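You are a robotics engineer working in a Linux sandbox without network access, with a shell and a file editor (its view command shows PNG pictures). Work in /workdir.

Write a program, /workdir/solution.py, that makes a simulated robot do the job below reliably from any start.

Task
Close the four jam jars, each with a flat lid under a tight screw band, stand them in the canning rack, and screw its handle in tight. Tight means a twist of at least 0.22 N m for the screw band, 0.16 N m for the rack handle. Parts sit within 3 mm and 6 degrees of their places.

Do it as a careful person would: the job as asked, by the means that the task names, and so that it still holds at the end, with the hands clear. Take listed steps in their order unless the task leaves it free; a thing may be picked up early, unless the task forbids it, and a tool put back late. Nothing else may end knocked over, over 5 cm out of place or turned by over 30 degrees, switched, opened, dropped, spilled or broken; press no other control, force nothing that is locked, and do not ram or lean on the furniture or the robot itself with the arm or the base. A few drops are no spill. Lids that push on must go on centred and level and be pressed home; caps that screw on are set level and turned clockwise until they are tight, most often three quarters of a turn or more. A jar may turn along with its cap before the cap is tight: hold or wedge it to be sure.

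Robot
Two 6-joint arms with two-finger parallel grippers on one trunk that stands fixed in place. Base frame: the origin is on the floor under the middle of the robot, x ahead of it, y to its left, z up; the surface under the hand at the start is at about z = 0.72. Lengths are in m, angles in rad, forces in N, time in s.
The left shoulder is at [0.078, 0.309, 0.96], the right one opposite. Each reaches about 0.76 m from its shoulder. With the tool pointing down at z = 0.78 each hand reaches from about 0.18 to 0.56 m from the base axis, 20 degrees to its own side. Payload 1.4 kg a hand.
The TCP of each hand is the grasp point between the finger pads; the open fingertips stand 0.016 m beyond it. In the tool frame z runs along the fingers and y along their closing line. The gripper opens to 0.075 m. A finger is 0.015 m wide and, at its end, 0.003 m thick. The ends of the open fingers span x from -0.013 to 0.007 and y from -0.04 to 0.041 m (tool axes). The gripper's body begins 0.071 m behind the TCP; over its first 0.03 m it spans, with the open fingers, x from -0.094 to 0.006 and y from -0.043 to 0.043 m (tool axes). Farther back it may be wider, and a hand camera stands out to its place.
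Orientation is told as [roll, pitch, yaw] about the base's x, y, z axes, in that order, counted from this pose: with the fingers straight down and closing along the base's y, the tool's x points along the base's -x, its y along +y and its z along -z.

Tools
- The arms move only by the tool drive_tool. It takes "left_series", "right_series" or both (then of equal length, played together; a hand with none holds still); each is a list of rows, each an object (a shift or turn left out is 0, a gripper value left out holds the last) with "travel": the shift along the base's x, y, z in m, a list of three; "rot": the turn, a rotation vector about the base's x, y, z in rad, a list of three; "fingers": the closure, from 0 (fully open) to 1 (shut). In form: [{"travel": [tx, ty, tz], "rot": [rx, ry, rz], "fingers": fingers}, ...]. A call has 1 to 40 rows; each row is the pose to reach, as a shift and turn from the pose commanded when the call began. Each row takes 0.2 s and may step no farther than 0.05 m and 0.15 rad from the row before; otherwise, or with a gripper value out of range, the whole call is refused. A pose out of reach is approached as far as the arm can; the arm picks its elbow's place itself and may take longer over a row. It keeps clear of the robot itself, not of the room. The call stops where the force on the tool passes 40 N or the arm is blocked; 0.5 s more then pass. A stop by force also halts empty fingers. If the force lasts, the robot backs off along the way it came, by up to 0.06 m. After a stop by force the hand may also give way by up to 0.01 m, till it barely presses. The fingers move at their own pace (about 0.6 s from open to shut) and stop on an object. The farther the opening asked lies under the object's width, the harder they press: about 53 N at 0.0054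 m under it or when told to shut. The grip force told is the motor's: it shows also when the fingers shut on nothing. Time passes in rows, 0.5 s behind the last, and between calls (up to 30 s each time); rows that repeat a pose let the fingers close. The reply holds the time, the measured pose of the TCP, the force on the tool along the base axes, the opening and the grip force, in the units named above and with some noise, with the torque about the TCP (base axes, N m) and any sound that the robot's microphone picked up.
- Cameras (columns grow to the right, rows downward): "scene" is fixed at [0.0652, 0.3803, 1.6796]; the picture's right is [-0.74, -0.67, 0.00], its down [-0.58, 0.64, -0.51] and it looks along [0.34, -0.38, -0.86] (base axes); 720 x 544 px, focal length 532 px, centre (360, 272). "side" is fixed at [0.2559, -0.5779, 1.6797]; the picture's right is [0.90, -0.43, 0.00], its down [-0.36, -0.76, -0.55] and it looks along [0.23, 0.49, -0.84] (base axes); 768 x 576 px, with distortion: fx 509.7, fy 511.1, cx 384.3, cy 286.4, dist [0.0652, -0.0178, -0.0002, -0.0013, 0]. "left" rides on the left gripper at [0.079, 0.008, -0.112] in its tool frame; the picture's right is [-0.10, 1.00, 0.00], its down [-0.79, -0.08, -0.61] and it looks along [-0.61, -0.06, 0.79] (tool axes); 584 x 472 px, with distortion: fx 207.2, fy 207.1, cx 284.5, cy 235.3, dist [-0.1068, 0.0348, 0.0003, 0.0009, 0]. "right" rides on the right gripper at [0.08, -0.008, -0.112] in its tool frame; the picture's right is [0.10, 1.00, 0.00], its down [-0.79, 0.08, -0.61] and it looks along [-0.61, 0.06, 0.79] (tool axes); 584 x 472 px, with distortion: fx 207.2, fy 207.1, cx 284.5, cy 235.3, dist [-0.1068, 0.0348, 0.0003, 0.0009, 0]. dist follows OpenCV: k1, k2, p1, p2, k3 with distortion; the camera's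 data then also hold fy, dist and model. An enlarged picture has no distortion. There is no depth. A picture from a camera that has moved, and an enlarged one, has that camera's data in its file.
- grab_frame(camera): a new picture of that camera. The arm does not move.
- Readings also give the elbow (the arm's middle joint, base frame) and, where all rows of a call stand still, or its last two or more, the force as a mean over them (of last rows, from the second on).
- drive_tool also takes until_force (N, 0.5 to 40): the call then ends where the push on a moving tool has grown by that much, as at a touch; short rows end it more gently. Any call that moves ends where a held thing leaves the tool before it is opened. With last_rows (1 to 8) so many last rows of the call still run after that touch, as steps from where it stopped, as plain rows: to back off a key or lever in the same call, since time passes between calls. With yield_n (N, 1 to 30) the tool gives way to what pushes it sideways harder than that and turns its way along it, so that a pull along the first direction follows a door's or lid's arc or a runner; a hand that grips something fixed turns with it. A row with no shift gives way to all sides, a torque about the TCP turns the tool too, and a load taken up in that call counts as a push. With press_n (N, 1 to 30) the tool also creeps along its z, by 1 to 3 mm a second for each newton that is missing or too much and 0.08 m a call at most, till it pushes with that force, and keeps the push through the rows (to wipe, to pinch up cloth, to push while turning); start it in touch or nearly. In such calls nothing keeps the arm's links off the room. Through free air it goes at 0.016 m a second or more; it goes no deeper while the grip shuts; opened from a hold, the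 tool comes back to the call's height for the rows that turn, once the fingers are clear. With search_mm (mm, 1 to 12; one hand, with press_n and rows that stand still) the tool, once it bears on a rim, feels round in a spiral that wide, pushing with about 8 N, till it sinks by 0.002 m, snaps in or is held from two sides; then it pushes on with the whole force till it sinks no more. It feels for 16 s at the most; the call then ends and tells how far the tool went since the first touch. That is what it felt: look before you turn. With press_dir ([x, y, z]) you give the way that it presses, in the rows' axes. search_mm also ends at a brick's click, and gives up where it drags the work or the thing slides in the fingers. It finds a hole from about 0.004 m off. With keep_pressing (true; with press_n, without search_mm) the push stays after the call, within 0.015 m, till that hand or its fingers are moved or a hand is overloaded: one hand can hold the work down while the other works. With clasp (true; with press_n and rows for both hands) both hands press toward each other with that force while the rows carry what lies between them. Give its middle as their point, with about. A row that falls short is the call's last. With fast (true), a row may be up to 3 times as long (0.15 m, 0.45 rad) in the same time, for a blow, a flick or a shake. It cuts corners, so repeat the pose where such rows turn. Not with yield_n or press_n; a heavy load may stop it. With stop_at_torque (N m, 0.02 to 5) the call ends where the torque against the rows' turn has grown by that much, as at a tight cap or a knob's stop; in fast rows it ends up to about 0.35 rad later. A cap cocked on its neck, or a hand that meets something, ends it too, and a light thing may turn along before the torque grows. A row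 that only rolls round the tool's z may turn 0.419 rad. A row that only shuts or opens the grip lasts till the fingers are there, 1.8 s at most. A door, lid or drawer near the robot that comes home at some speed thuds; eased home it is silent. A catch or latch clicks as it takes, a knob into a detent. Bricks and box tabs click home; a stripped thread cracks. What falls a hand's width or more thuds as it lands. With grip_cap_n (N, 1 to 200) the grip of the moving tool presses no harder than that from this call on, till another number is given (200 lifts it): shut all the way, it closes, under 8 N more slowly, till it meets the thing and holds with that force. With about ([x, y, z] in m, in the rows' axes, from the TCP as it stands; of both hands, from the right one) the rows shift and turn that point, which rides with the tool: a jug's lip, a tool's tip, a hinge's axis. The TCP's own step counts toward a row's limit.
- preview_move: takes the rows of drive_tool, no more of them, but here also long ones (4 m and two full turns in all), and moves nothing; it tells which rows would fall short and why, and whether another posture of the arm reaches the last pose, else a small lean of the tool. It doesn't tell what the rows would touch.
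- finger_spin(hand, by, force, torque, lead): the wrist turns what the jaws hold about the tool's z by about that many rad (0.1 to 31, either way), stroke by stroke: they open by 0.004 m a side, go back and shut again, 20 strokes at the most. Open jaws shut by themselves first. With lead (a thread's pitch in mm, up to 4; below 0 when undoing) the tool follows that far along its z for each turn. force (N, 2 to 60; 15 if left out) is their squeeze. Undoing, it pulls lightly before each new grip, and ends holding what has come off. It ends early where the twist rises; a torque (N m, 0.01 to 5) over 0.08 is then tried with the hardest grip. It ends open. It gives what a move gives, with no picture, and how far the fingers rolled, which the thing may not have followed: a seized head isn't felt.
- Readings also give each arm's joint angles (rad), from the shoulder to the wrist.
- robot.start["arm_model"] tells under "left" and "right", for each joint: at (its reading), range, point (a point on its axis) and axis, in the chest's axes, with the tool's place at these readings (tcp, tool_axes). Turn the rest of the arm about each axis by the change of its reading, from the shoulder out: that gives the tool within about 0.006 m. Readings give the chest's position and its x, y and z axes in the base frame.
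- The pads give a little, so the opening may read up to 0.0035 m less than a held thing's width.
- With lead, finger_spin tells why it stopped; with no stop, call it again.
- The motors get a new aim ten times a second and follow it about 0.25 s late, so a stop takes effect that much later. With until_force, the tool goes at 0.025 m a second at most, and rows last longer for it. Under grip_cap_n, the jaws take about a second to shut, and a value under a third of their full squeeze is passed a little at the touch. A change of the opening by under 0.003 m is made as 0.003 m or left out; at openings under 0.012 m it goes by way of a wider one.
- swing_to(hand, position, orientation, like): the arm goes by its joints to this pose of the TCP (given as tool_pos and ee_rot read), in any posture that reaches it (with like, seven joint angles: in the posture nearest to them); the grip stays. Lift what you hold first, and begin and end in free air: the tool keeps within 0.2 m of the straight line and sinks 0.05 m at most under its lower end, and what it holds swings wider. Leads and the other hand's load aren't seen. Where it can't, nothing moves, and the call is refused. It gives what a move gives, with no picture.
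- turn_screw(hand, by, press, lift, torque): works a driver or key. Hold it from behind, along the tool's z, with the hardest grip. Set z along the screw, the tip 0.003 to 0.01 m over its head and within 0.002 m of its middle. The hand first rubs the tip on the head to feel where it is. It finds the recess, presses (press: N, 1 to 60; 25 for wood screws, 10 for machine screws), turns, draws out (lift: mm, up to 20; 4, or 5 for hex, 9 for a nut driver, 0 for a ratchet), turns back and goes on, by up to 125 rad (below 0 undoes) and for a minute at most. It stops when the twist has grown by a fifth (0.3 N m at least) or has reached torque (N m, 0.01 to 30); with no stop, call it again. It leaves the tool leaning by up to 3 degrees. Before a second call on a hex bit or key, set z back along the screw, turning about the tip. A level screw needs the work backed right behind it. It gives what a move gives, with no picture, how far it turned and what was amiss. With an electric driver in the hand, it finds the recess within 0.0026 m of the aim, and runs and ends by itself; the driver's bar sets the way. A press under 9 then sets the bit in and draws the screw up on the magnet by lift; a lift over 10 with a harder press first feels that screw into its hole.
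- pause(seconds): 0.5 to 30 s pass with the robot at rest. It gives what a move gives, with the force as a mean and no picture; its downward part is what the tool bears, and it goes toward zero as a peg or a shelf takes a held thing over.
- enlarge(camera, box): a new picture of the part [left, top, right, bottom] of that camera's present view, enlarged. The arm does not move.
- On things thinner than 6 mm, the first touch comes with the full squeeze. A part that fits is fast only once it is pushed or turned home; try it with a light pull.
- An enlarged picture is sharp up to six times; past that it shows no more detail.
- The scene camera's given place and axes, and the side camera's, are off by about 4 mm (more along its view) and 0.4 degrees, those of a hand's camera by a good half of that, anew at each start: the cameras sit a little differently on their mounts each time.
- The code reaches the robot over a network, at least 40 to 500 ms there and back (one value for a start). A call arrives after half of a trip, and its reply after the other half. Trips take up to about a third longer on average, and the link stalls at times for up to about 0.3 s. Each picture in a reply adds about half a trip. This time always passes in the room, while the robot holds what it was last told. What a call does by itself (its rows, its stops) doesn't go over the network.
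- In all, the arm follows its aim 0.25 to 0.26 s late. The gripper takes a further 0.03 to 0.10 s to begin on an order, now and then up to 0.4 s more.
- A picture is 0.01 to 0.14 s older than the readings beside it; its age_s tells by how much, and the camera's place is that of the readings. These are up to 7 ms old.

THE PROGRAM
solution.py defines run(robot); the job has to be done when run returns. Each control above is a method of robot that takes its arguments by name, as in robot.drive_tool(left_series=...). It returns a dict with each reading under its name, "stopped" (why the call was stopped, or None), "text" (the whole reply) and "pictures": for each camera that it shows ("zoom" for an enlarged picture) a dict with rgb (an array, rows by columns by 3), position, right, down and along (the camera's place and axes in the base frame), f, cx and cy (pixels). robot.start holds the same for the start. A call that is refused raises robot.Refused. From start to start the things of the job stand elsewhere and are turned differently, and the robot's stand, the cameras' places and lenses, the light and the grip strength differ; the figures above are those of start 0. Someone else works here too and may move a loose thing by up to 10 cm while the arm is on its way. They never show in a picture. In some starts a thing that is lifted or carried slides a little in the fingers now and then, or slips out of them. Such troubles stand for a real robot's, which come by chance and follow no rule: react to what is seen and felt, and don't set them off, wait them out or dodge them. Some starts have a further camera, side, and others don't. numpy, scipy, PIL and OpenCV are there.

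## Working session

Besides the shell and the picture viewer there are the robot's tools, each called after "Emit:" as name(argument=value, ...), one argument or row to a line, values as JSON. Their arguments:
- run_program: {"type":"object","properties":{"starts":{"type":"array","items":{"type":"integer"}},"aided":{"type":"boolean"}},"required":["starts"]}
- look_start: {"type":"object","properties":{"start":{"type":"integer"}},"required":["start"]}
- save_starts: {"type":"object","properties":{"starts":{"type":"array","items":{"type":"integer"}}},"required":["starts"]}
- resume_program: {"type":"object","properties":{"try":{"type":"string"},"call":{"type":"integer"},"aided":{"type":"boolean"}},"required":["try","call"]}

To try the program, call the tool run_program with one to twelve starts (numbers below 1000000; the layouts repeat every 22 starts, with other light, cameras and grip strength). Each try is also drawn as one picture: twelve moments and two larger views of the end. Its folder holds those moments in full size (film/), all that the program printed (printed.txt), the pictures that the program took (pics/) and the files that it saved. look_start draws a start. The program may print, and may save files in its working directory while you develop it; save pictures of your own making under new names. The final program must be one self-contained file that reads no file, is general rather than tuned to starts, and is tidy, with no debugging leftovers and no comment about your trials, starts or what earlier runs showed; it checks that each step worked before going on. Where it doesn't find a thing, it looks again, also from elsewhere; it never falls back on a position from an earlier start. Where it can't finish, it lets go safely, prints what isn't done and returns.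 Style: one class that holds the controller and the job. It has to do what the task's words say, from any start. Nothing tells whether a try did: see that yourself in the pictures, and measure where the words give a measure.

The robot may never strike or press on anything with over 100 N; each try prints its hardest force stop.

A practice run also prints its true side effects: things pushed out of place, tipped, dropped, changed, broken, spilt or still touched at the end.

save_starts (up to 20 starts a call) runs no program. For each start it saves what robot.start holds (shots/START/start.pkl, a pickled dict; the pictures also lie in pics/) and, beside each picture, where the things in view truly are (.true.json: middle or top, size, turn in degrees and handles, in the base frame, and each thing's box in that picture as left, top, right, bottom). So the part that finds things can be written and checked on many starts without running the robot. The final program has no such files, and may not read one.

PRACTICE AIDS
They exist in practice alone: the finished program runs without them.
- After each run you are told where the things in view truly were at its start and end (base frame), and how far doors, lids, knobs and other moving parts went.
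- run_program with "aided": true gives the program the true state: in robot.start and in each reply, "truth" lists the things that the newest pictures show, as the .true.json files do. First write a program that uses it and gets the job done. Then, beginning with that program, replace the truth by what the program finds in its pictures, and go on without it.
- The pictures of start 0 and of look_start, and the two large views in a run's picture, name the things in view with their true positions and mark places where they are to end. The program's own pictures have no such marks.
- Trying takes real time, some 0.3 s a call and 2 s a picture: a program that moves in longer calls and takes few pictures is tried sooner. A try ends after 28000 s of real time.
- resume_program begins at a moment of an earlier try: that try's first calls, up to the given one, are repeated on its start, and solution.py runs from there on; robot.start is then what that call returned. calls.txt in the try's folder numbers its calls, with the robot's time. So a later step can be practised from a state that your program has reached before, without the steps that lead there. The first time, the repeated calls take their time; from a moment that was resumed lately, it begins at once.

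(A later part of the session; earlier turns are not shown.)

Emit:
run_program(
  starts=[154,155,156,159,160,161,163,164,165,169,173,174],
  aided=true,
)

```text
start 154: the program ran to its end; ended at 2189 s after 941 calls; force stops 0; side effects: none; picture: runs/033_start154/film.png
truly, at the start (base frame, m): canning rack middle [0.492, -0.06, 0.737], turned -177.0 degrees; strawberry jam jar middle [0.679, 0.146, 0.769], turned -15.0 degrees; flat lid middle [0.555, 0.155, 0.747], turned -89.0 degrees; strawberry jam jar middle [0.576, 0.321, 0.769], turned -4.0 degrees; flat lid middle [0.554, 0.235, 0.747], turned -89.0 degrees; strawberry jam jar middle [0.634, -0.426, 0.769], turned -111.0 degrees; flat lid middle [0.577, -0.314, 0.747], turned -106.0 degrees; strawberry jam jar middle [0.475, -0.223, 0.769], turned -42.0 degrees; flat lid middle [0.554, -0.391, 0.747], turned -106.0 degrees; screw band middle [0.459, 0.136, 0.743], turned -18.0 degrees; screw band middle [0.432, 0.314, 0.743], turned 22.0 degrees; screw band middle [0.442, -0.467, 0.743], turned -46.0 degrees; screw band middle [0.432, -0.308, 0.741], turned -45.0 degrees; rack handle middle [0.602, -0.472, 0.749], turned 75.0 degrees; jam jar board middle [0.559, 0.23, 0.732], turned -89.0 degrees; jam jar board middle [0.56, -0.388, 0.733], turned -106.0 degrees
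truly, at the end (base frame, m): canning rack middle [0.492, -0.062, 0.737], turned -177.0 degrees; strawberry jam jar middle [0.533, -0.016, 0.758], turned -142.0 degrees; flat lid middle [0.533, -0.015, 0.791], turned -165.0 degrees; strawberry jam jar middle [0.445, -0.019, 0.758], turned -26.0 degrees; flat lid middle [0.445, -0.019, 0.791], turned -60.0 degrees; strawberry jam jar middle [0.537, -0.104, 0.758], turned -94.0 degrees; flat lid middle [0.537, -0.105, 0.791], turned 142.0 degrees; strawberry jam jar middle [0.449, -0.108, 0.758], turned 148.0 degrees; flat lid middle [0.449, -0.107, 0.791], turned 57.0 degrees; screw band middle [0.445, -0.019, 0.788], turned 52.0 degrees; screw band middle [0.533, -0.016, 0.788], turned -31.0 degrees; screw band middle [0.537, -0.104, 0.788], turned -23.0 degrees; screw band middle [0.449, -0.108, 0.788], turned 74.0 degrees; rack handle middle [0.492, -0.062, 0.783], turned -36.0 degrees
LEFT [] calls 941 cpu 77 troubles 1 501 the band doesn't sit on its jar

start 155: the program ran to its end; ended at 2573 s after 1109 calls; force stops 0; side effects: none; picture: runs/033_start155/film.png
truly, at the start (base frame, m): canning rack middle [0.499, -0.079, 0.737], turned 5.0 degrees; strawberry jam jar middle [0.686, -0.055, 0.753], turned 7.0 degrees; flat lid middle [0.559, 0.168, 0.747], turned -88.0 degrees; strawberry jam jar middle [0.646, 0.337, 0.769], turned 113.0 degrees; flat lid middle [0.557, 0.248, 0.747], turned -88.0 degrees; strawberry jam jar middle [0.647, -0.29, 0.769], turned -77.0 degrees; flat lid middle [0.557, -0.286, 0.747], turned -92.0 degrees; strawberry jam jar middle [0.644, -0.37, 0.769], turned -52.0 degrees; flat lid middle [0.554, -0.366, 0.747], turned -92.0 degrees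; screw band middle [0.445, 0.159, 0.743], turned -16.0 degrees; screw band middle [0.41, 0.298, 0.739], turned -115.0 degrees; screw band middle [0.404, -0.263, 0.737], turned 129.0 degrees; screw band middle [0.412, -0.386, 0.741], turned 136.0 degrees; rack handle middle [0.654, -0.447, 0.749], turned -117.0 degrees; yellow t-shirt middle [0.571, -0.701, 0.752], its own corners (two of the hem, then the upper outer ends) [[0.484, -0.709, 0.722], [0.557, -0.696, 0.721], [0.617, -0.8, 0.721], [0.513, -0.625, 0.721]], the middle of its top edge [0.659, -0.724, 0.722], 21% lying open; jam jar board middle [0.559, -0.361, 0.733], turned -92.0 degrees
truly, at the end (base frame, m): canning rack middle [0.501, -0.078, 0.737], turned 3.0 degrees; strawberry jam jar middle [0.458, -0.126, 0.758], turned 170.0 degrees; flat lid middle [0.458, -0.126, 0.791], turned 32.0 degrees; strawberry jam jar middle [0.452, -0.036, 0.758], turned -24.0 degrees; flat lid middle [0.452, -0.036, 0.791], turned -96.0 degrees; strawberry jam jar middle [0.546, -0.119, 0.758], turned 46.0 degrees; flat lid middle [0.54, -0.031, 0.791], turned -136.0 degrees; strawberry jam jar middle [0.54, -0.031, 0.758], turned 0.0 degrees; flat lid middle [0.546, -0.119, 0.791], turned -64.0 degrees; screw band middle [0.452, -0.036, 0.788], turned 83.0 degrees; screw band middle [0.458, -0.126, 0.788], turned 14.0 degrees; screw band middle [0.54, -0.031, 0.788], turned 84.0 degrees; screw band middle [0.546, -0.119, 0.788], turned -38.0 degrees; rack handle middle [0.501, -0.078, 0.783], turned -89.0 degrees
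LEFT [] calls 1109 cpu 113 troubles 6 693 no handle is within reach ; 843 the hand doesn't get to the handle ; 936 the hand doesn't get to the handle ; 1031 the hand doesn't get to the handle

start 156: the program ran to its end; ended at 2596 s after 947 calls; force stops 0; side effects: none; picture: runs/033_start156/film.png
truly, at the start (base frame, m): canning rack middle [0.504, -0.082, 0.737], turned 101.0 degrees; strawberry jam jar middle [0.689, 0.013, 0.753], turned -154.0 degrees; flat lid middle [0.551, 0.116, 0.747], turned -92.0 degrees; strawberry jam jar middle [0.627, 0.26, 0.769], turned 10.0 degrees; flat lid middle [0.553, 0.196, 0.747], turned -92.0 degrees; strawberry jam jar middle [0.487, -0.201, 0.748], turned -179.0 degrees; flat lid middle [0.558, -0.325, 0.747], turned -90.0 degrees; strawberry jam jar middle [0.637, -0.348, 0.769], turned 79.0 degrees; flat lid middle [0.558, -0.405, 0.747], turned -90.0 degrees; screw band middle [0.484, 0.105, 0.743], turned 0.0 degrees; screw band middle [0.483, 0.18, 0.743], turned -86.0 degrees; screw band middle [0.459, -0.491, 0.743], turned 141.0 degrees; screw band middle [0.38, -0.304, 0.727], turned -65.0 degrees; rack handle middle [0.708, -0.469, 0.743], turned -2.0 degrees; jam jar board middle [0.558, 0.191, 0.732], turned -92.0 degrees; jam jar board middle [0.563, -0.4, 0.733], turned -90.0 degrees
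truly, at the end (base frame, m): canning rack middle [0.504, -0.08, 0.737], turned 100.0 degrees; strawberry jam jar middle [0.466, -0.13, 0.758], turned -43.0 degrees; flat lid middle [0.467, -0.13, 0.791], turned -54.0 degrees; strawberry jam jar middle [0.452, -0.044, 0.758], turned 135.0 degrees; flat lid middle [0.453, -0.044, 0.791], turned 145.0 degrees; strawberry jam jar middle [0.538, -0.03, 0.758], turned 106.0 degrees; flat lid middle [0.538, -0.03, 0.791], turned -100.0 degrees; strawberry jam jar middle [0.554, -0.116, 0.758], turned -135.0 degrees; flat lid middle [0.554, -0.117, 0.791], turned 112.0 degrees; screw band middle [0.466, -0.13, 0.788], turned -86.0 degrees; screw band middle [0.452, -0.044, 0.788], turned -61.0 degrees; screw band middle [0.538, -0.03, 0.788], turned -114.0 degrees; screw band middle [0.554, -0.116, 0.788], turned -103.0 degrees; rack handle middle [0.503, -0.117, 0.74], turned 20.0 degrees
LEFT ["the handle isn't screwed in tight"] calls 947 cpu 264 troubles 9 403 the band isn't where it should be ; 751 the handle isn't where it should be ; 785 the handle isn't seen ; 800 the fingers missed the handle ; 817 the handle isn't where it should be ; 849 the handle isn't seen

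start 159: the program ran to its end; ended at 2595 s after 1070 calls; force stops 0; side effects: none; picture: runs/033_start159/film.png
truly, at the start (base frame, m): canning rack middle [0.569, -0.025, 0.737], turned -12.0 degrees; strawberry jam jar middle [0.646, 0.146, 0.769], turned 168.0 degrees; flat lid middle [0.556, 0.191, 0.747], turned -97.0 degrees; strawberry jam jar middle [0.486, 0.255, 0.769], turned -34.0 degrees; flat lid middle [0.566, 0.27, 0.747], turned -97.0 degrees; strawberry jam jar middle [0.581, -0.407, 0.769], turned -18.0 degrees; flat lid middle [0.492, -0.226, 0.747], turned -87.0 degrees; strawberry jam jar middle [0.706, -0.291, 0.748], turned 96.0 degrees; flat lid middle [0.497, -0.306, 0.747], turned -87.0 degrees; screw band middle [0.382, 0.051, 0.727], turned 75.0 degrees; screw band middle [0.49, 0.352, 0.743], turned -95.0 degrees; screw band middle [0.328, -0.301, 0.727], turned -132.0 degrees; screw band middle [0.414, -0.311, 0.743], turned -87.0 degrees; rack handle middle [0.428, -0.21, 0.749], turned 56.0 degrees; yellow t-shirt middle [0.571, -0.651, 0.752], its own corners (two of the hem, then the upper outer ends) [[0.484, -0.659, 0.722], [0.557, -0.646, 0.721], [0.617, -0.75, 0.721], [0.513, -0.575, 0.721]], the middle of its top edge [0.659, -0.674, 0.722], 21% lying open; jam jar board middle [0.502, -0.301, 0.733], turned -87.0 degrees
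truly, at the end (base frame, m): canning rack middle [0.57, -0.017, 0.737], turned -18.0 degrees; strawberry jam jar middle [0.627, 0.01, 0.758], turned 34.0 degrees; flat lid middle [0.542, 0.039, 0.791], turned -22.0 degrees; strawberry jam jar middle [0.542, 0.039, 0.758], turned -31.0 degrees; flat lid middle [0.626, 0.01, 0.791], turned 10.0 degrees; strawberry jam jar middle [0.598, -0.073, 0.758], turned -98.0 degrees; flat lid middle [0.516, -0.044, 0.791], turned 28.0 degrees; strawberry jam jar middle [0.517, -0.045, 0.758], turned -40.0 degrees; flat lid middle [0.597, -0.073, 0.791], turned 141.0 degrees; screw band middle [0.542, 0.039, 0.788], turned 39.0 degrees; screw band middle [0.627, 0.01, 0.788], turned -102.0 degrees; screw band middle [0.517, -0.045, 0.788], turned -64.0 degrees; screw band middle [0.598, -0.073, 0.788], turned -154.0 degrees; rack handle middle [0.57, -0.017, 0.783], turned -102.0 degrees
LEFT [] calls 1070 cpu 83 troubles 2 123 the jar isn't where it was ; 200 the band isn't where it should be

start 160: the program ran to its end; ended at 2203 s after 916 calls; force stops 0; side effects: none; picture: runs/033_start160/film.png
truly, at the start (base frame, m): canning rack middle [0.452, -0.143, 0.737], turned 179.0 degrees; strawberry jam jar middle [0.662, -0.131, 0.753], turned 18.0 degrees; flat lid middle [0.564, 0.092, 0.747], turned -88.0 degrees; strawberry jam jar middle [0.651, 0.175, 0.769], turned -98.0 degrees; flat lid middle [0.561, 0.172, 0.747], turned -88.0 degrees; strawberry jam jar middle [0.656, -0.337, 0.769], turned -74.0 degrees; flat lid middle [0.566, -0.338, 0.747], turned -89.0 degrees; strawberry jam jar middle [0.622, -0.497, 0.769], turned 24.0 degrees; flat lid middle [0.567, -0.418,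 0.747], turned -89.0 degrees; screw band middle [0.416, 0.085, 0.738], turned -99.0 degrees; screw band middle [0.626, 0.264, 0.743], turned 105.0 degrees; screw band middle [0.381, -0.388, 0.727], turned 0.0 degrees; screw band middle [0.465, -0.376, 0.743], turned -87.0 degrees; rack handle middle [0.575, -0.563, 0.74], turned 132.0 degrees; jam jar board middle [0.566, 0.167, 0.732], turned -88.0 degrees
truly, at the end (base frame, m): canning rack middle [0.45, -0.144, 0.737], turned 178.0 degrees; strawberry jam jar middle [0.407, -0.099, 0.758], turned -174.0 degrees; flat lid middle [0.407, -0.099, 0.791], turned 144.0 degrees; strawberry jam jar middle [0.404, -0.185, 0.758], turned 153.0 degrees; flat lid middle [0.404, -0.184, 0.791], turned 135.0 degrees; strawberry jam jar middle [0.494, -0.103, 0.758], turned -98.0 degrees; flat lid middle [0.493, -0.189, 0.791], turned 158.0 degrees; strawberry jam jar middle [0.493, -0.188, 0.758], turned -151.0 degrees; flat lid middle [0.495, -0.103, 0.791], turned -144.0 degrees; screw band middle [0.404, -0.185, 0.788], turned 67.0 degrees; screw band middle [0.407, -0.099, 0.788], turned -127.0 degrees; screw band middle [0.493, -0.188, 0.788], turned 153.0 degrees; screw band middle [0.494, -0.103, 0.788], turned 66.0 degrees; rack handle middle [0.45, -0.144, 0.783], turned -67.0 degrees
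LEFT [] calls 916 cpu 76 troubles 0

start 161: the program ran to its end; ended at 2398 s after 966 calls; force stops 0; side effects: none; picture: runs/033_start161/film.png
truly, at the start (base frame, m): canning rack middle [0.453, -0.067, 0.737], turned -154.0 degrees; strawberry jam jar middle [0.631, 0.117, 0.769], turned 19.0 degrees; flat lid middle [0.558, 0.155, 0.747], turned -90.0 degrees; strawberry jam jar middle [0.652, 0.295, 0.769], turned 98.0 degrees; flat lid middle [0.558, 0.235, 0.747], turned -90.0 degrees; strawberry jam jar middle [0.659, -0.457, 0.769], turned -21.0 degrees; flat lid middle [0.558, -0.275, 0.747], turned -90.0 degrees; strawberry jam jar middle [0.671, -0.36, 0.769], turned 11.0 degrees; flat lid middle [0.558, -0.355, 0.747], turned -90.0 degrees; screw band middle [0.42, 0.113, 0.738], turned -8.0 degrees; screw band middle [0.572, 0.321, 0.743], turned -82.0 degrees; screw band middle [0.475, -0.275, 0.743], turned -90.0 degrees; screw band middle [0.452, -0.455, 0.743], turned 151.0 degrees; rack handle middle [0.589, -0.494, 0.74], turned -48.0 degrees; jam jar board middle [0.563, 0.23, 0.732], turned -90.0 degrees; jam jar board middle [0.563, -0.35, 0.733], turned -90.0 degrees
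truly, at the end (base frame, m): canning rack middle [0.453, -0.067, 0.737], turned -154.0 degrees; strawberry jam jar middle [0.394, -0.045, 0.758], turned -48.0 degrees; flat lid middle [0.394, -0.045, 0.791], turned -51.0 degrees; strawberry jam jar middle [0.433, -0.127, 0.758], turned 31.0 degrees; flat lid middle [0.433, -0.128, 0.791], turned -100.0 degrees; strawberry jam jar middle [0.473, -0.008, 0.758], turned -171.0 degrees; flat lid middle [0.472, -0.008, 0.791], turned -15.0 degrees; strawberry jam jar middle [0.513, -0.088, 0.758], turned -74.0 degrees; flat lid middle [0.514, -0.088, 0.791], turned 83.0 degrees; screw band middle [0.433, -0.127, 0.788], turned -26.0 degrees; screw band middle [0.394, -0.045, 0.788], turned 10.0 degrees; screw band middle [0.513, -0.088, 0.788], turned 164.0 degrees; screw band middle [0.473, -0.008, 0.788], turned 100.0 degrees; rack handle middle [0.459, -0.061, 0.753], turned -178.0 degrees
LEFT ["the handle isn't screwed in tight"] calls 966 cpu 225 troubles 9 114 stopped in row 6 (right hand): the held thing left ; 736 the handle isn't where it should be ; 770 the handle isn't seen ; 801 the handle isn't seen ; 832 the handle isn't seen ; 865 the handle isn't seen

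start 163: the program ran to its end; ended at 2498 s after 1000 calls; force stops 0; side effects: none; picture: runs/033_start163/film.png
truly, at the start (base frame, m): canning rack middle [0.466, -0.063, 0.737], turned 78.0 degrees; strawberry jam jar middle [0.704, 0.152, 0.769], turned -103.0 degrees; flat lid middle [0.561, 0.149, 0.747], turned -91.0 degrees; strawberry jam jar middle [0.66, 0.282, 0.769], turned -124.0 degrees; flat lid middle [0.563, 0.229, 0.747], turned -91.0 degrees; strawberry jam jar middle [0.648, -0.275, 0.769], turned -75.0 degrees; flat lid middle [0.558, -0.275, 0.747], turned -90.0 degrees; strawberry jam jar middle [0.63, -0.427, 0.769], turned -101.0 degrees; flat lid middle [0.558, -0.355, 0.747], turned -90.0 degrees; screw band middle [0.393, 0.118, 0.727], turned 164.0 degrees; screw band middle [0.537, 0.305, 0.743], turned 25.0 degrees; screw band middle [0.379, -0.331, 0.727], turned -45.0 degrees; screw band middle [0.471, -0.325, 0.743], turned 56.0 degrees; rack handle middle [0.537, -0.498, 0.743], turned -175.0 degrees; jam jar board middle [0.568, 0.224, 0.732], turned -91.0 degrees; jam jar board middle [0.563, -0.35, 0.733], turned -90.0 degrees
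truly, at the end (base frame, m): canning rack middle [0.464, -0.063, 0.737], turned 77.0 degrees; strawberry jam jar middle [0.41, -0.095, 0.758], turned 28.0 degrees; flat lid middle [0.43, -0.009, 0.791], turned 146.0 degrees; strawberry jam jar middle [0.43, -0.009, 0.758], turned -168.0 degrees; flat lid middle [0.409, -0.095, 0.791], turned 81.0 degrees; strawberry jam jar middle [0.516, -0.031, 0.758], turned 61.0 degrees; flat lid middle [0.516, -0.031, 0.791], turned 136.0 degrees; strawberry jam jar middle [0.496, -0.116, 0.758], turned 147.0 degrees; flat lid middle [0.495, -0.116, 0.791], turned 107.0 degrees; screw band middle [0.41, -0.095, 0.788], turned -9.0 degrees; screw band middle [0.43, -0.009, 0.788], turned 159.0 degrees; screw band middle [0.496, -0.116, 0.788], turned 49.0 degrees; screw band middle [0.516, -0.031, 0.788], turned -163.0 degrees; rack handle middle [0.464, -0.063, 0.783], turned -110.0 degrees
LEFT [] calls 1000 cpu 75 troubles 3 814 the hand doesn't get to the handle ; 873 the hand doesn't get to the handle ; 959 the hand doesn't get to the handle

start 164: the program ran to its end; ended at 2089 s after 906 calls; force stops 0; side effects: none; picture: runs/033_start164/film.png
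truly, at the start (base frame, m): canning rack middle [0.43, -0.048, 0.737], turned 10.0 degrees; strawberry jam jar middle [0.7, -0.104, 0.753], turned -122.0 degrees; flat lid middle [0.558, 0.155, 0.747], turned -90.0 degrees; strawberry jam jar middle [0.591, 0.32, 0.769], turned 35.0 degrees; flat lid middle [0.558, 0.235, 0.747], turned -90.0 degrees; strawberry jam jar middle [0.7, -0.278, 0.769], turned 137.0 degrees; flat lid middle [0.558, -0.275, 0.747], turned -90.0 degrees; strawberry jam jar middle [0.66, -0.381, 0.769], turned -116.0 degrees; flat lid middle [0.558, -0.355, 0.747], turned -90.0 degrees; screw band middle [0.379, 0.118, 0.727], turned -85.0 degrees; screw band middle [0.434, 0.239, 0.743], turned -84.0 degrees; screw band middle [0.383, -0.251, 0.727], turned -162.0 degrees; screw band middle [0.386, -0.345, 0.727], turned 33.0 degrees; rack handle middle [0.518, -0.498, 0.743], turned -25.0 degrees; jam jar board middle [0.563, -0.35, 0.733], turned -90.0 degrees; jam jar board middle [0.563, 0.23, 0.732], turned -90.0 degrees
truly, at the end (base frame, m): canning rack middle [0.429, -0.047, 0.737], turned 9.0 degrees; strawberry jam jar middle [0.466, 0.004, 0.758], turned -133.0 degrees; flat lid middle [0.379, -0.011, 0.791], turned 93.0 degrees; strawberry jam jar middle [0.378, -0.011, 0.758], turned -33.0 degrees; flat lid middle [0.467, 0.004, 0.791], turned 111.0 degrees; strawberry jam jar middle [0.478, -0.085, 0.758], turned -89.0 degrees; flat lid middle [0.39, -0.097, 0.791], turned -78.0 degrees; strawberry jam jar middle [0.391, -0.097, 0.758], turned 77.0 degrees; flat lid middle [0.479, -0.084, 0.791], turned 5.0 degrees; screw band middle [0.378, -0.011, 0.788], turned -139.0 degrees; screw band middle [0.466, 0.004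, 0.788], turned 142.0 degrees; screw band middle [0.478, -0.085, 0.788], turned -82.0 degrees; screw band middle [0.391, -0.097, 0.788], turned 119.0 degrees; rack handle middle [0.429, -0.047, 0.783], turned -57.0 degrees
LEFT [] calls 906 cpu 59 troubles 1 700 the hand doesn't get to the handle

start 165: the program ran to its end; ended at 2046 s after 891 calls; force stops 0; side effects: none; picture: runs/033_start165/film.png
truly, at the start (base frame, m): canning rack middle [0.508, -0.079, 0.737], turned -90.0 degrees; strawberry jam jar middle [0.685, 0.016, 0.753], turned -5.0 degrees; flat lid middle [0.558, 0.155, 0.747], turned -90.0 degrees; strawberry jam jar middle [0.642, 0.329, 0.769], turned 94.0 degrees; flat lid middle [0.558, 0.235, 0.747], turned -90.0 degrees; strawberry jam jar middle [0.695, -0.331, 0.769], turned 64.0 degrees; flat lid middle [0.563, -0.326, 0.747], turned -98.0 degrees; strawberry jam jar middle [0.642, -0.417, 0.769], turned -58.0 degrees; flat lid middle [0.553, -0.405, 0.747], turned -98.0 degrees; screw band middle [0.458, 0.099, 0.743], turned 127.0 degrees; screw band middle [0.411, 0.297, 0.738], turned -143.0 degrees; screw band middle [0.439, -0.29, 0.743], turned 92.0 degrees; screw band middle [0.39, -0.378, 0.727], turned -170.0 degrees; rack handle middle [0.609, -0.493, 0.749], turned -75.0 degrees; jam jar board middle [0.558, -0.401, 0.733], turned -98.0 degrees; jam jar board middle [0.563, 0.23, 0.732], turned -90.0 degrees
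truly, at the end (base frame, m): canning rack middle [0.508, -0.078, 0.737], turned -91.0 degrees; strawberry jam jar middle [0.466, -0.033, 0.758], turned -142.0 degrees; flat lid middle [0.462, -0.123, 0.791], turned 98.0 degrees; strawberry jam jar middle [0.463, -0.123, 0.758], turned -135.0 degrees; flat lid middle [0.466, -0.033, 0.791], turned 22.0 degrees; strawberry jam jar middle [0.552, -0.036, 0.758], turned 75.0 degrees; flat lid middle [0.551, -0.036, 0.791], turned 2.0 degrees; strawberry jam jar middle [0.553, -0.123, 0.758], turned 142.0 degrees; flat lid middle [0.553, -0.123, 0.791], turned -28.0 degrees; screw band middle [0.463, -0.123, 0.788], turned -111.0 degrees; screw band middle [0.466, -0.033, 0.788], turned 128.0 degrees; screw band middle [0.552, -0.036, 0.788], turned 18.0 degrees; screw band middle [0.553, -0.123, 0.788], turned -84.0 degrees; rack handle middle [0.508, -0.078, 0.783], turned -59.0 degrees
LEFT [] calls 891 cpu 57 troubles 0

start 169: the program ran to its end; ended at 2929 s after 1128 calls; force stops 0; side effects: none; picture: runs/033_start169/film.png
truly, at the start (base frame, m): canning rack middle [0.541, -0.047, 0.737], turned 0.0 degrees; strawberry jam jar middle [0.707, -0.099, 0.753], turned 178.0 degrees; flat lid middle [0.545, 0.153, 0.747], turned -92.0 degrees; strawberry jam jar middle [0.669, 0.211, 0.769], turned -129.0 degrees; flat lid middle [0.548, 0.233, 0.747], turned -92.0 degrees; strawberry jam jar middle [0.656, -0.272, 0.769], turned -15.0 degrees; flat lid middle [0.553, -0.262, 0.747], turned -85.0 degrees; strawberry jam jar middle [0.66, -0.36, 0.769], turned -111.0 degrees; flat lid middle [0.561, -0.342, 0.747], turned -85.0 degrees; screw band middle [0.441, 0.104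, 0.743], turned -81.0 degrees; screw band middle [0.47, 0.261, 0.743], turned -17.0 degrees; screw band middle [0.458, -0.462, 0.743], turned -127.0 degrees; screw band middle [0.469, -0.253, 0.743], turned -137.0 degrees; rack handle middle [0.545, -0.425, 0.749], turned -121.0 degrees; jam jar board middle [0.565, -0.337, 0.733], turned -85.0 degrees; jam jar board middle [0.552, 0.227, 0.732], turned -92.0 degrees
truly, at the end (base frame, m): canning rack middle [0.539, -0.044, 0.737], turned -16.0 degrees; strawberry jam jar middle [0.51, 0.012, 0.758], turned -113.0 degrees; flat lid middle [0.51, 0.011, 0.791], turned 54.0 degrees; strawberry jam jar middle [0.484, -0.074, 0.758], turned -47.0 degrees; flat lid middle [0.485, -0.074, 0.791], turned 2.0 degrees; strawberry jam jar middle [0.57, -0.098, 0.758], turned 161.0 degrees; flat lid middle [0.57, -0.099, 0.791], turned -9.0 degrees; strawberry jam jar middle [0.594, -0.014, 0.758], turned -70.0 degrees; flat lid middle [0.594, -0.014, 0.791], turned 58.0 degrees; screw band middle [0.484, -0.074, 0.788], turned -16.0 degrees; screw band middle [0.51, 0.012, 0.788], turned 7.0 degrees; screw band middle [0.594, -0.014, 0.788], turned 132.0 degrees; screw band middle [0.57, -0.098, 0.788], turned -143.0 degrees; rack handle middle [0.539, -0.044, 0.783], turned -131.0 degrees
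LEFT [] calls 1128 cpu 249 troubles 5 469 stopped in row 10 (right hand): the held thing lef ; 497 the jar isn't where it should be ; 685 stopped in row 7 (right hand): the held thing left ; 741 the jar isn't where it should be ; 765 stopped in row 5 (right hand): the held thing left

start 173: the program ran to its end; ended at 2470 s after 1076 calls; force stops 0; side effects: none; picture: runs/033_start173/film.png
truly, at the start (base frame, m): canning rack middle [0.513, -0.06, 0.737], turned -90.0 degrees; strawberry jam jar middle [0.67, -0.004, 0.753], turned 96.0 degrees; flat lid middle [0.526, 0.132, 0.747], turned -97.0 degrees; strawberry jam jar middle [0.616, 0.239, 0.769], turned -23.0 degrees; flat lid middle [0.536, 0.212, 0.747], turned -97.0 degrees; strawberry jam jar middle [0.421, -0.245, 0.769], turned -173.0 degrees; flat lid middle [0.541, -0.264, 0.747], turned -81.0 degrees; strawberry jam jar middle [0.637, -0.364, 0.769], turned -90.0 degrees; flat lid middle [0.554, -0.343, 0.747], turned -81.0 degrees; screw band middle [0.42, 0.094, 0.743], turned 157.0 degrees; screw band middle [0.462, 0.277, 0.743], turned -48.0 degrees; screw band middle [0.474, -0.331, 0.743], turned 102.0 degrees; screw band middle [0.377, -0.335, 0.727], turned -122.0 degrees; rack handle middle [0.553, -0.441, 0.749], turned -24.0 degrees; jam jar board middle [0.541, 0.206, 0.732], turned -97.0 degrees; jam jar board middle [0.558, -0.338, 0.733], turned -81.0 degrees
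truly, at the end (base frame, m): canning rack middle [0.495, -0.077, 0.737], turned -92.0 degrees; strawberry jam jar middle [0.451, -0.031, 0.758], turned -18.0 degrees; flat lid middle [0.449, -0.118, 0.791], turned -86.0 degrees; strawberry jam jar middle [0.448, -0.118, 0.758], turned -141.0 degrees; flat lid middle [0.451, -0.031, 0.791], turned -9.0 degrees; strawberry jam jar middle [0.538, -0.123, 0.758], turned -178.0 degrees; flat lid middle [0.541, -0.033, 0.791], turned 83.0 degrees; strawberry jam jar middle [0.541, -0.034, 0.758], turned 171.0 degrees; flat lid middle [0.538, -0.123, 0.791], turned -111.0 degrees; screw band middle [0.448, -0.118, 0.788], turned -110.0 degrees; screw band middle [0.451, -0.031, 0.788], turned -95.0 degrees; screw band middle [0.541, -0.034, 0.788], turned -158.0 degrees; screw band middle [0.538, -0.123, 0.788], turned 105.0 degrees; rack handle middle [0.495, -0.077, 0.783], turned -108.0 degrees
LEFT [] calls 1076 cpu 77 troubles 5 712 the hand fell short of its pose ; 777 the hand fell short of its pose ; 802 the hand doesn't get to the handle ; 861 the hand fell short of its pose ; 997 the hand doesn't get to the handle

start 174: the program ran to its end; ended at 2608 s after 1039 calls; force stops 0; side effects: none; picture: runs/033_start174/film.png
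truly, at the start (base frame, m): canning rack middle [0.485, -0.074, 0.737], turned -162.0 degrees; strawberry jam jar middle [0.7, -0.065, 0.753], turned -96.0 degrees; flat lid middle [0.558, 0.155, 0.747], turned -90.0 degrees; strawberry jam jar middle [0.544, 0.318, 0.769], turned -90.0 degrees; flat lid middle [0.558, 0.235, 0.747], turned -90.0 degrees; strawberry jam jar middle [0.575, -0.265, 0.769], turned 24.0 degrees; flat lid middle [0.481, -0.292, 0.747], turned -83.0 degrees; strawberry jam jar middle [0.581, -0.36, 0.769], turned -43.0 degrees; flat lid middle [0.491, -0.372, 0.747], turned -83.0 degrees; screw band middle [0.41, 0.115, 0.737], turned 31.0 degrees; screw band middle [0.426, 0.235, 0.743], turned -62.0 degrees; screw band middle [0.314, -0.362, 0.727], turned -127.0 degrees; screw band middle [0.42, -0.411, 0.743], turned 99.0 degrees; rack handle middle [0.553, -0.447, 0.749], turned 151.0 degrees; jam jar board middle [0.496, -0.366, 0.733], turned -83.0 degrees; jam jar board middle [0.563, 0.23, 0.732], turned -90.0 degrees
truly, at the end (base frame, m): canning rack middle [0.482, -0.073, 0.737], turned -168.0 degrees; strawberry jam jar middle [0.448, -0.127, 0.758], turned -33.0 degrees; flat lid middle [0.43, -0.038, 0.791], turned -56.0 degrees; strawberry jam jar middle [0.429, -0.038, 0.758], turned -138.0 degrees; flat lid middle [0.448, -0.127, 0.791], turned 101.0 degrees; strawberry jam jar middle [0.515, -0.023, 0.758], turned -53.0 degrees; flat lid middle [0.535, -0.107, 0.791], turned -31.0 degrees; strawberry jam jar middle [0.534, -0.107, 0.758], turned -122.0 degrees; flat lid middle [0.515, -0.023, 0.791], turned -156.0 degrees; screw band middle [0.448, -0.127, 0.788], turned 10.0 degrees; screw band middle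 [0.429, -0.038, 0.788], turned 149.0 degrees; screw band middle [0.534, -0.107, 0.788], turned -178.0 degrees; screw band middle [0.515, -0.023, 0.788], turned -65.0 degrees; rack handle middle [0.482, -0.073, 0.783], turned -153.0 degrees; jam jar board middle [0.496, -0.366, 0.733], turned -83.0 degrees
LEFT [] calls 1039 cpu 69 troubles 2 890 the hand doesn't get to the handle ; 974 the hand doesn't get to the handle
```

```bash
cd /workdir; grep -n '!!' runs/033_*/log.txt | cut -c15-150; for s in 156 161; do echo == $s; n=$(grep -n 'grasp.*handle' runs/033_start$s/log.txt | head -1 | cut -d: -f1); sed -n "$((n-2)),$((n+22))p" runs/033_start$s/log.txt | cut -c1-170; done
```

```text
154/log.txt:133:501 !! the band doesn't sit on its jar @cover
155/log.txt:183:693 !! no handle is within reach @mount/fetch
155/log.txt:212:843 !! the hand doesn't get to the handle @screw_in/regrip/take/grasp/grasp
155/log.txt:227:936 !! the hand doesn't get to the handle @screw_in/regrip/take/grasp/grasp
155/log.txt:242:1031 !! the hand doesn't get to the handle @screw_in/regrip/take/grasp/grasp
156/log.txt:99:403 !! the band isn't where it should be @cover/fetch/take/sight/sight
156/log.txt:199:751 !! the handle isn't where it should be @screw_in/regrip/take/sight/sight
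156/log.txt:202:785 !! the handle isn't seen @steps_left
156/log.txt:208:800 !! the fingers missed the handle @mount/fetch/take/grasp/grasp
156/log.txt:213:817 !! the handle isn't where it should be @mount/fetch/take/sight/sight
156/log.txt:216:849 !! the handle isn't seen @steps_left
156/log.txt:219:881 !! the handle isn't seen @steps_left
156/log.txt:222:912 !! the handle isn't seen @steps_left
156/log.txt:225:943 !! the handle isn't seen @steps_left
159/log.txt:21:123 !! the jar isn't where it was @bench/fetch/take
159/log.txt:43:200 !! the band isn't where it should be @cover/fetch/take/sight/sight
161/log.txt:22:114 !! stopped in row 6 (right hand): the held thing left @bench/put/bring/travel
161/log.txt:196:736 !! the handle isn't where it should be @screw_in/regrip/take/sight/sight
161/log.txt:199:770 !! the handle isn't seen @steps_left
161/log.txt:202:801 !! the handle isn't seen @steps_left
161/log.txt:205:832 !! the handle isn't seen @steps_left
161/log.txt:208:865 !! the handle isn't seen @steps_left
161/log.txt:211:897 !! the handle isn't seen @steps_left
161/log.txt:214:930 !! the handle isn't seen @steps_left
161/log.txt:217:962 !! the handle isn't seen @steps_left
163/log.txt:206:814 !! the hand doesn't get to the handle @screw_in/regrip/take/grasp/grasp
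163/log.txt:217:873 !! the hand doesn't get to the handle @screw_in/regrip/take/grasp/grasp
163/log.txt:231:959 !! the hand doesn't get to the handle @screw_in/regrip/take/grasp/grasp
164/log.txt:195:700 !! the hand doesn't get to the handle @screw_in/regrip/take/grasp/grasp
169/log.txt:119:469 !! stopped in row 10 (right hand): the held thing lef @screw_on/tighten/travel
169/log.txt:127:497 !! the jar isn't where it should be @bench/put/sight/sight
169/log.txt:186:685 !! stopped in row 7 (right hand): the held thing left @rack_jar/bring/travel
169/log.txt:203:741 !! the jar isn't where it should be @rack_jar/sight/sight
169/log.txt:210:765 !! stopped in row 5 (right hand): the held thing left @mount/bring/travel
173/log.txt:188:712 !! the hand fell short of its pose @mount/gauge/gauge/travel
173/log.txt:200:777 !! the hand fell short of its pose @screw_in/regrip/take/travel
173/log.txt:206:802 !! the hand doesn't get to the handle @screw_in/regrip/take/grasp/grasp
173/log.txt:216:861 !! the hand fell short of its pose @screw_in/turn/turn
173/log.txt:236:997 !! the hand doesn't get to the handle @screw_in/regrip/take/grasp/grasp
174/log.txt:223:890 !! the hand doesn't get to the handle @screw_in/regrip/take/grasp/grasp
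174/log.txt:236:974 !! the hand doesn't get to the handle @screw_in/regrip/take/grasp/grasp
== 156
705 step 1854.8 [3, 3, 3, 3]
708    sight handle  2.7 v1 moved -5.5 0.7 1.9  err -5.7 -1.1 -0.7 tilt 73/73
714    grasp right handle [ 0.702 -0.467  0.742] gap 30.9 lean 50 to axis -22
716    grip handle  1.7 slid -19.6 -0.1 3.0 20.4deg err 2.0 -17.9 -6.9 tilt 22/2
728    gauge v8 foot moved -1.8 15.5 5.8 tilt 14.3/2 relerr 2.1 -8.5 2.1
740    settle 11 1.3 [ 0.5  -0.08  0.85]
741    insert 10.1 17.8 16.0 16.0 16.2 16.2 16.2 16.8 17.6 12.9 14.5 13.7 2.0
744 step 1953.2 [3, 3, 3, 3]
747    sight handle  1.2 v1 moved -12.9 -23.7 -0.6  err -12.2 13.2 47.1 tilt 1/88 | rack 1.0 37.0 -3.0
751    sight handle  1.0 v2 moved 0.0 0.0 0.0  err -12.2 13.2 47.1 tilt 1/88 | rack 1.0 37.0 -3.0
751 !! the handle isn't where it should be @screw_in/regrip/take/sight/sight
785 survey 13 views 26s missing [0, 0, 0, 1]
785 step 2077.9 [3, 3, 3, 3]
785 !! the handle isn't seen @steps_left
795 survey 5 views 6s missing [0, 0, 0, 0]
795     new handle  [0.464 0.348 0.741] err -38.3 461.6 0.9 tilt 86/88 | rack 1.0 37.0 -3.0
795 step 2104.6 [3, 3, 3, 3]
797    sight handle  1.2 v1 moved -0.1 2.7 0.6  err -38.4 464.3 1.5 tilt 88/88 | rack 1.0 37.0 -3.0
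800    grasp left handle [0.464 0.351 0.741] gap 0.0 lean 12 to axis 83
800 !! the fingers missed the handle @mount/fetch/take/grasp/grasp
813 survey 5 views 4s missing [0, 0, 0, 0]
813     new handle  [ 0.494 -0.094  0.786] err -8.9 19.8 46.1 tilt 2/88 | rack 1.0 37.0 -3.0
813 step 2147.8 [3, 3, 3, 3]
817    sight handle  0.7 v2 moved 0.0 0.0 0.0  err -8.9 19.8 46.1 tilt 2/88 | rack 1.0 37.0 -3.0
817 !! the handle isn't where it should be @mount/fetch/take/sight/sight
== 161
679 step 1582.2 [3, 3, 3, 3]
682    sight handle  1.6 v1 moved -5.9 -2.5 -0.3  err -1.1 -4.8 -4.4 tilt 88/96
689    grasp right handle [ 0.586 -0.502  0.736] gap 31.9 lean 43 to axis -45
692    grip handle  2.7 slid 1.8 0.6 -0.9 0.7deg err -5.1 2.2 3.9 tilt 1/10
703    gauge v8 foot moved 13.0 -9.7 -3.2 tilt 10.3/10 relerr 0.4 -0.4 -0.5
713    settle 9 0.7 [ 0.46 -0.07  0.85]
722    settle 6 0.8 [ 0.46 -0.08  0.85]
728    insert 9.6 11.5 11.9 12.4 14.2 15.5 15.8 15.7 15.7 15.4 8.8 10.6 14.5 18.6 15.2 15.2 15.2 15.2 15.2 9.1 9.9 12.7 17.5 14.9 -4.0
731 step 1698.1 [3, 3, 3, 3]
736    sight handle  1.0 v2 moved 0.0 0.0 0.0  err -5.7 -6.3 35.4 tilt 0/69 | rack -6.0 -6.0 -16.0
736 !! the handle isn't where it should be @screw_in/regrip/take/sight/sight
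770 survey 13 views 20s missing [0, 0, 0, 1]
770 step 1803.0 [3, 3, 3, 3]
770 !! the handle isn't seen @steps_left
801 survey 13 views 19s missing [0, 0, 0, 1]
801 step 1894.1 [3, 3, 3, 3]
801 !! the handle isn't seen @steps_left
832 survey 13 views 21s missing [0, 0, 0, 1]
832 step 1987.8 [3, 3, 3, 3]
832 !! the handle isn't seen @steps_left
865 survey 13 views 24s missing [0, 0, 0, 1]
865 step 2088.2 [3, 3, 3, 3]
865 !! the handle isn't seen @steps_left
897 survey 13 views 22s missing [0, 0, 0, 1]
897 step 2188.0 [3, 3, 3, 3]
```

```bash
cd /workdir && for f in runs/032_*/log.txt runs/033_*/log.txt; do echo "== ${f:5:13}"; awk '/grasp.*handle/{g++} g>=1 && /grasp.*handle|grip handle|gauge|insert/{print; if(/insert/) exit}' $f | cut -c1-150 | sed 's/  */ /g'; done
```

```text
== 032_start134/
625 grasp right handle [ 0.703 -0.469 0.741] gap 30.8 lean 49 to axis -23
628 grip handle 2.3 slid 2.3 -0.3 0.2 1.1deg err 0.1 2.5 1.9 tilt 2/3
640 gauge v8 foot moved 1.0 -3.6 -2.0 tilt 2.9/3 relerr -0.0 0.8 -1.0
653 insert 9.6 14.6 13.8 14.7 14.7 14.9 15.3 15.0 15.1 15.5 15.8 15.5 -0.2
== 032_start135/
657 grasp right handle [ 0.478 -0.47 0.736] gap 30.8 lean 24 to axis 83
660 grip handle 2.3 slid -2.5 0.8 1.9 0.6deg err 0.1 5.6 -1.5 tilt 2/10
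670 gauge v7 foot moved -0.7 -13.9 1.8 tilt 10.5/10 relerr -0.5 0.1 -1.7
671 insert 25.8
== 032_start136/
711 grasp right handle [ 0.633 -0.441 0.75 ] gap 30.9 lean 51 to axis 137
714 grip handle 2.4 slid 0.9 0.3 1.4 0.6deg err -0.7 -1.7 0.5 tilt 84/84
726 grasp left handle [0.292 0.141 0.734] gap 30.7 lean 23 to axis 60
729 grip handle 1.9 slid 0.9 -1.2 0.4 0.5deg err -0.2 0.9 -0.6 tilt 2/2
739 gauge v7 foot moved 1.7 -0.3 1.1 tilt 2.3/2 relerr 0.2 0.2 -1.3
745 insert 10.7 13.9 15.6 15.2 14.5 0.8
== 032_start137/
== 032_start140/
676 grasp right handle [ 0.498 -0.427 0.743] gap 31.2 lean 24 to axis -45
678 grip handle 2.6 slid -1.1 -0.7 3.0 0.5deg err -1.3 2.0 -0.7 tilt 1/5
690 gauge v8 foot moved 3.5 -6.6 0.7 tilt 5.0/5 relerr 0.3 -0.5 -0.6
704 insert 11.3 17.2 13.5 14.5 18.1 17.5 17.4 17.0 16.9 16.9 17.0 17.0 16.9 0.8
== 032_start144/
673 grasp right handle [ 0.468 -0.521 0.75 ] gap 31.2 lean 11 to axis 97
675 grip handle 3.1 slid -0.0 -1.1 0.3 0.9deg err 0.5 0.6 0.2 tilt 84/82
686 grasp right handle [ 0.286 -0.3 0.735] gap 31.2 lean 14 to axis 68
688 grip handle 2.5 slid -0.6 0.4 1.5 0.2deg err -0.5 0.6 -1.5 tilt 1/3
699 gauge v7 foot moved -1.2 -1.3 0.3 tilt 4.0/3 relerr -1.1 1.3 -2.1
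704 insert 9.8 10.4 13.8 15.8 -0.2
== 032_start145/
752 grasp right handle [ 0.454 -0.486 0.741] gap 30.8 lean 33 to axis -38
754 grip handle 1.8 slid 1.6 0.6 -0.4 1.1deg err -0.1 0.6 5.2 tilt 2/3
765 gauge v8 foot moved 0.2 -2.5 -6.1 tilt 3.4/3 relerr -0.5 0.4 -1.7
769 insert 10.3 14.0 15.7 -1.1
== 032_start146/
645 grasp right handle [ 0.536 -0.51 0.744] gap 30.7 lean 27 to axis 127
648 grip handle 2.2 slid -0.3 -0.5 0.1 0.4deg err 2.3 0.4 -0.5 tilt 85/84
663 grasp left handle [0.309 0.137 0.735] gap 30.7 lean 13 to axis 68
666 grip handle 1.8 slid -0.5 1.1 2.3 0.2deg err 0.9 0.8 -2.9 tilt 1/4
675 gauge v6 foot moved 0.8 2.5 4.2 tilt 4.7/4 relerr -2.9 0.2 -0.9
685 insert 13.7 13.5 13.5 13.8 12.5 12.7 13.1 13.3 14.6 3.2
== 032_start148/
680 grasp right handle [ 0.37 -0.454 0.743] gap 31.2 lean 12 to axis 75
683 grip handle 2.1 slid -0.9 -0.7 1.6 0.6deg err -3.6 -7.3 -5.4 tilt 1/2
693 gauge v7 foot moved 3.8 9.3 5.9 tilt 2.9/2 relerr -1.3 -0.2 -1.4
698 insert 9.9 11.4 12.8 14.9 -0.2
== 032_start149/
== 032_start150/
656 grasp right handle [ 0.491 -0.356 0.749] gap 31.2 lean 38 to axis -45
659 grip handle 2.0 slid 1.6 -0.1 0.1 0.4deg err 0.9 -0.0 2.2 tilt 1/3
670 gauge v7 foot moved -2.9 -2.0 -3.5 tilt 2.8/3 relerr 0.5 -0.3 -0.9
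697 insert 10.3 13.2 14.2 14.6 15.6 15.6 16.1 16.1 15.3 13.7 13.9 7.5 10.9 16.8 16.5 13.8 15.0 15.0 14.7 14.9 14.9 15.0 15.0 15.2 15.2 15.2 4.5
== 032_start153/
652 grasp right handle [ 0.569 -0.482 0.75 ] gap 30.8 lean 39 to axis -45
655 grip handle 1.8 slid 1.1 -0.1 -0.4 0.1deg err 0.3 0.3 2.6 tilt 1/2
667 gauge v8 foot moved 0.5 -1.8 -2.9 tilt 2.2/2 relerr 0.2 0.1 -1.0
684 insert 13.6 14.5 14.0 14.3 8.8 9.8 15.2 16.3 16.5 16.7 16.4 16.4 16.6 16.6 16.7 16.6 0.1
== 033_start154/
667 grasp right handle [ 0.601 -0.474 0.749] gap 30.7 lean 39 to axis -45
670 grip handle 2.4 slid 1.0 0.2 6.2 6.2deg err -0.8 4.5 -3.1 tilt 5/2
681 gauge v8 foot moved 2.1 -10.6 2.8 tilt 2.0/2 relerr -0.6 0.5 -1.5
685 insert 11.0 11.9 13.9 0.4
== 033_start155/
716 grasp right handle [ 0.647 -0.457 0.749] gap 30.8 lean 52 to axis 135
718 grip handle 1.9 slid 1.7 0.6 1.1 0.1deg err -2.2 -2.0 -0.9 tilt 84/83
728 grasp right handle [ 0.288 -0.161 0.735] gap 30.4 lean 13 to axis 68
730 grip handle 2.2 slid -0.5 -0.3 3.8 0.4deg err -2.1 0.1 -2.4 tilt 0/3
741 gauge v7 foot moved 0.9 -2.6 1.8 tilt 3.1/3 relerr -1.2 -0.6 -1.6
750 insert 13.3 12.7 12.7 14.2 8.7 13.4 14.7 15.5 2.9
== 033_start156/
714 grasp right handle [ 0.702 -0.467 0.742] gap 30.9 lean 50 to axis -22
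716 grip handle 1.7 slid -19.6 -0.1 3.0 20.4deg err 2.0 -17.9 -6.9 tilt 22/2
728 gauge v8 foot moved -1.8 15.5 5.8 tilt 14.3/2 relerr 2.1 -8.5 2.1
741 insert 10.1 17.8 16.0 16.0 16.2 16.2 16.2 16.8 17.6 12.9 14.5 13.7 2.0
== 033_start159/
690 grasp right handle [ 0.427 -0.207 0.749] gap 31.0 lean 46 to axis -37
693 grip handle 1.8 slid 1.9 -0.5 -2.3 0.3deg err -0.1 0.2 4.4 tilt 1/2
705 gauge v8 foot moved 0.3 -1.8 -5.1 tilt 1.4/2 relerr 0.3 -1.2 -0.5
738 insert 8.8 18.6 18.1 17.6 20.7 11.7 11.6 13.6 13.7 13.8 14.4 14.7 7.7 11.3 12.3 15.3 13.7 8.7 13.6 10.5 19.5 19.1 19.0 8.4 8.6 10.2 11.1 11.6 1
== 033_start160/
682 grasp right handle [ 0.575 -0.563 0.743] gap 30.9 lean 21 to axis 83
685 grip handle 2.1 slid -1.4 1.1 0.2 0.9deg err -1.6 1.5 -1.7 tilt 1/6
695 gauge v7 foot moved 7.8 -4.2 1.9 tilt 6.1/6 relerr -0.3 -1.1 -1.0
707 insert 9.7 13.6 14.0 13.5 13.5 13.5 13.6 13.7 13.7 13.8 13.8 3.7
== 033_start161/
689 grasp right handle [ 0.586 -0.502 0.736] gap 31.9 lean 43 to axis -45
692 grip handle 2.7 slid 1.8 0.6 -0.9 0.7deg err -5.1 2.2 3.9 tilt 1/10
703 gauge v8 foot moved 13.0 -9.7 -3.2 tilt 10.3/10 relerr 0.4 -0.4 -0.5
728 insert 9.6 11.5 11.9 12.4 14.2 15.5 15.8 15.7 15.7 15.4 8.8 10.6 14.5 18.6 15.2 15.2 15.2 15.2 15.2 9.1 9.9 12.7 17.5 14.9 -4.0
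== 033_start163/
665 grasp right handle [ 0.529 -0.493 0.743] gap 30.8 lean 10 to axis 83
667 grip handle 2.5 slid -0.5 -0.7 0.9 0.5deg err 0.8 0.1 -2.0
677 gauge v7 foot moved -0.5 3.3 2.0 tilt 0.5/0 relerr 0.1 -0.5 -0.8
682 insert 10.8 14.7 15.5 14.9 0.1
== 033_start164/
641 grasp right handle [ 0.52 -0.493 0.743] gap 30.9 lean 28 to axis -45
643 grip handle 2.1 slid 3.3 0.1 -2.3 1.0deg err -1.1 1.7 4.4 tilt 1/4
654 gauge v8 foot moved 2.7 -6.0 -4.7 tilt 4.0/4 relerr -0.1 -0.5 -1.6
658 insert 12.6 13.6 13.6 5.3
== 033_start165/
639 grasp right handle [ 0.611 -0.489 0.748] gap 31.5 lean 35 to axis -45
641 grip handle 2.1 slid 1.1 -0.8 0.5 1.0deg err 0.7 2.1 3.0 tilt 1/6
652 gauge v8 foot moved -0.7 -8.5 -2.5 tilt 6.4/6 relerr 0.5 -0.7 -0.7
655 insert 15.0 14.8 3.0
== 033_start169/
764 grasp right handle [ 0.545 -0.43 0.748] gap 31.0 lean 4 to axis 83
782 grasp right handle [ 0.543 -0.438 0.748] gap 30.7 lean 10 to axis 83
785 grip handle 1.7 slid -0.0 -1.3 -0.2 1.1deg err -0.6 -0.5 -1.4 tilt 2/2
794 gauge v6 foot moved 3.1 0.6 1.4 tilt 0.5/2 relerr -1.2 -1.6 -1.6
814 insert 11.0 14.6 12.7 13.0 13.9 15.2 7.8 11.5 14.0 14.6 16.7 16.7 16.7 16.2 7.5 9.6 14.1 14.4 14.7 3.3
== 033_start173/
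704 grasp right handle [ 0.548 -0.441 0.75 ] gap 31.1 lean 38 to axis -45
707 grip handle 2.1 slid 2.9 -0.2 -1.4 0.4deg err 0.6 -0.5 4.7 tilt 1/2
712 gauge v4 foot moved 0.0 0.0 0.0 tilt 1.1/2 relerr 0.3 -0.0 4.3
712 !! the hand fell short of its pose @mount/gauge/gauge/travel
722 grip handle 1.9 slid -1.1 -1.0 1.7 0.5deg err -0.8 0.7 3.2 tilt 1/2
734 gauge v8 foot moved 1.4 -2.4 -4.1 tilt 2.2/2 relerr -0.2 -0.4 -1.4
751 insert 11.2 15.7 15.9 15.3 15.3 13.3 17.2 14.5 13.3 16.0 16.2 14.2 8.8 10.0 15.4 15.9 0.6
== 033_start174/
720 grasp right handle [ 0.553 -0.441 0.749] gap 31.1 lean 28 to axis 112
722 grip handle 2.9 slid -0.2 -0.7 -1.3 0.7deg err -0.7 -0.7 -0.1 tilt 84/83
732 grasp right handle [ 0.284 -0.299 0.733] gap 31.1 lean 24 to axis 60
734 grip handle 2.0 slid 0.4 1.0 0.4 0.5deg err -1.1 -0.7 -1.4 tilt 0/1
744 gauge v7 foot moved -0.2 -1.5 0.7 tilt 1.0/1 relerr -0.7 -0.5 -0.8
751 insert 14.8 12.3 12.0 15.2 15.8 16.0 6.7
```

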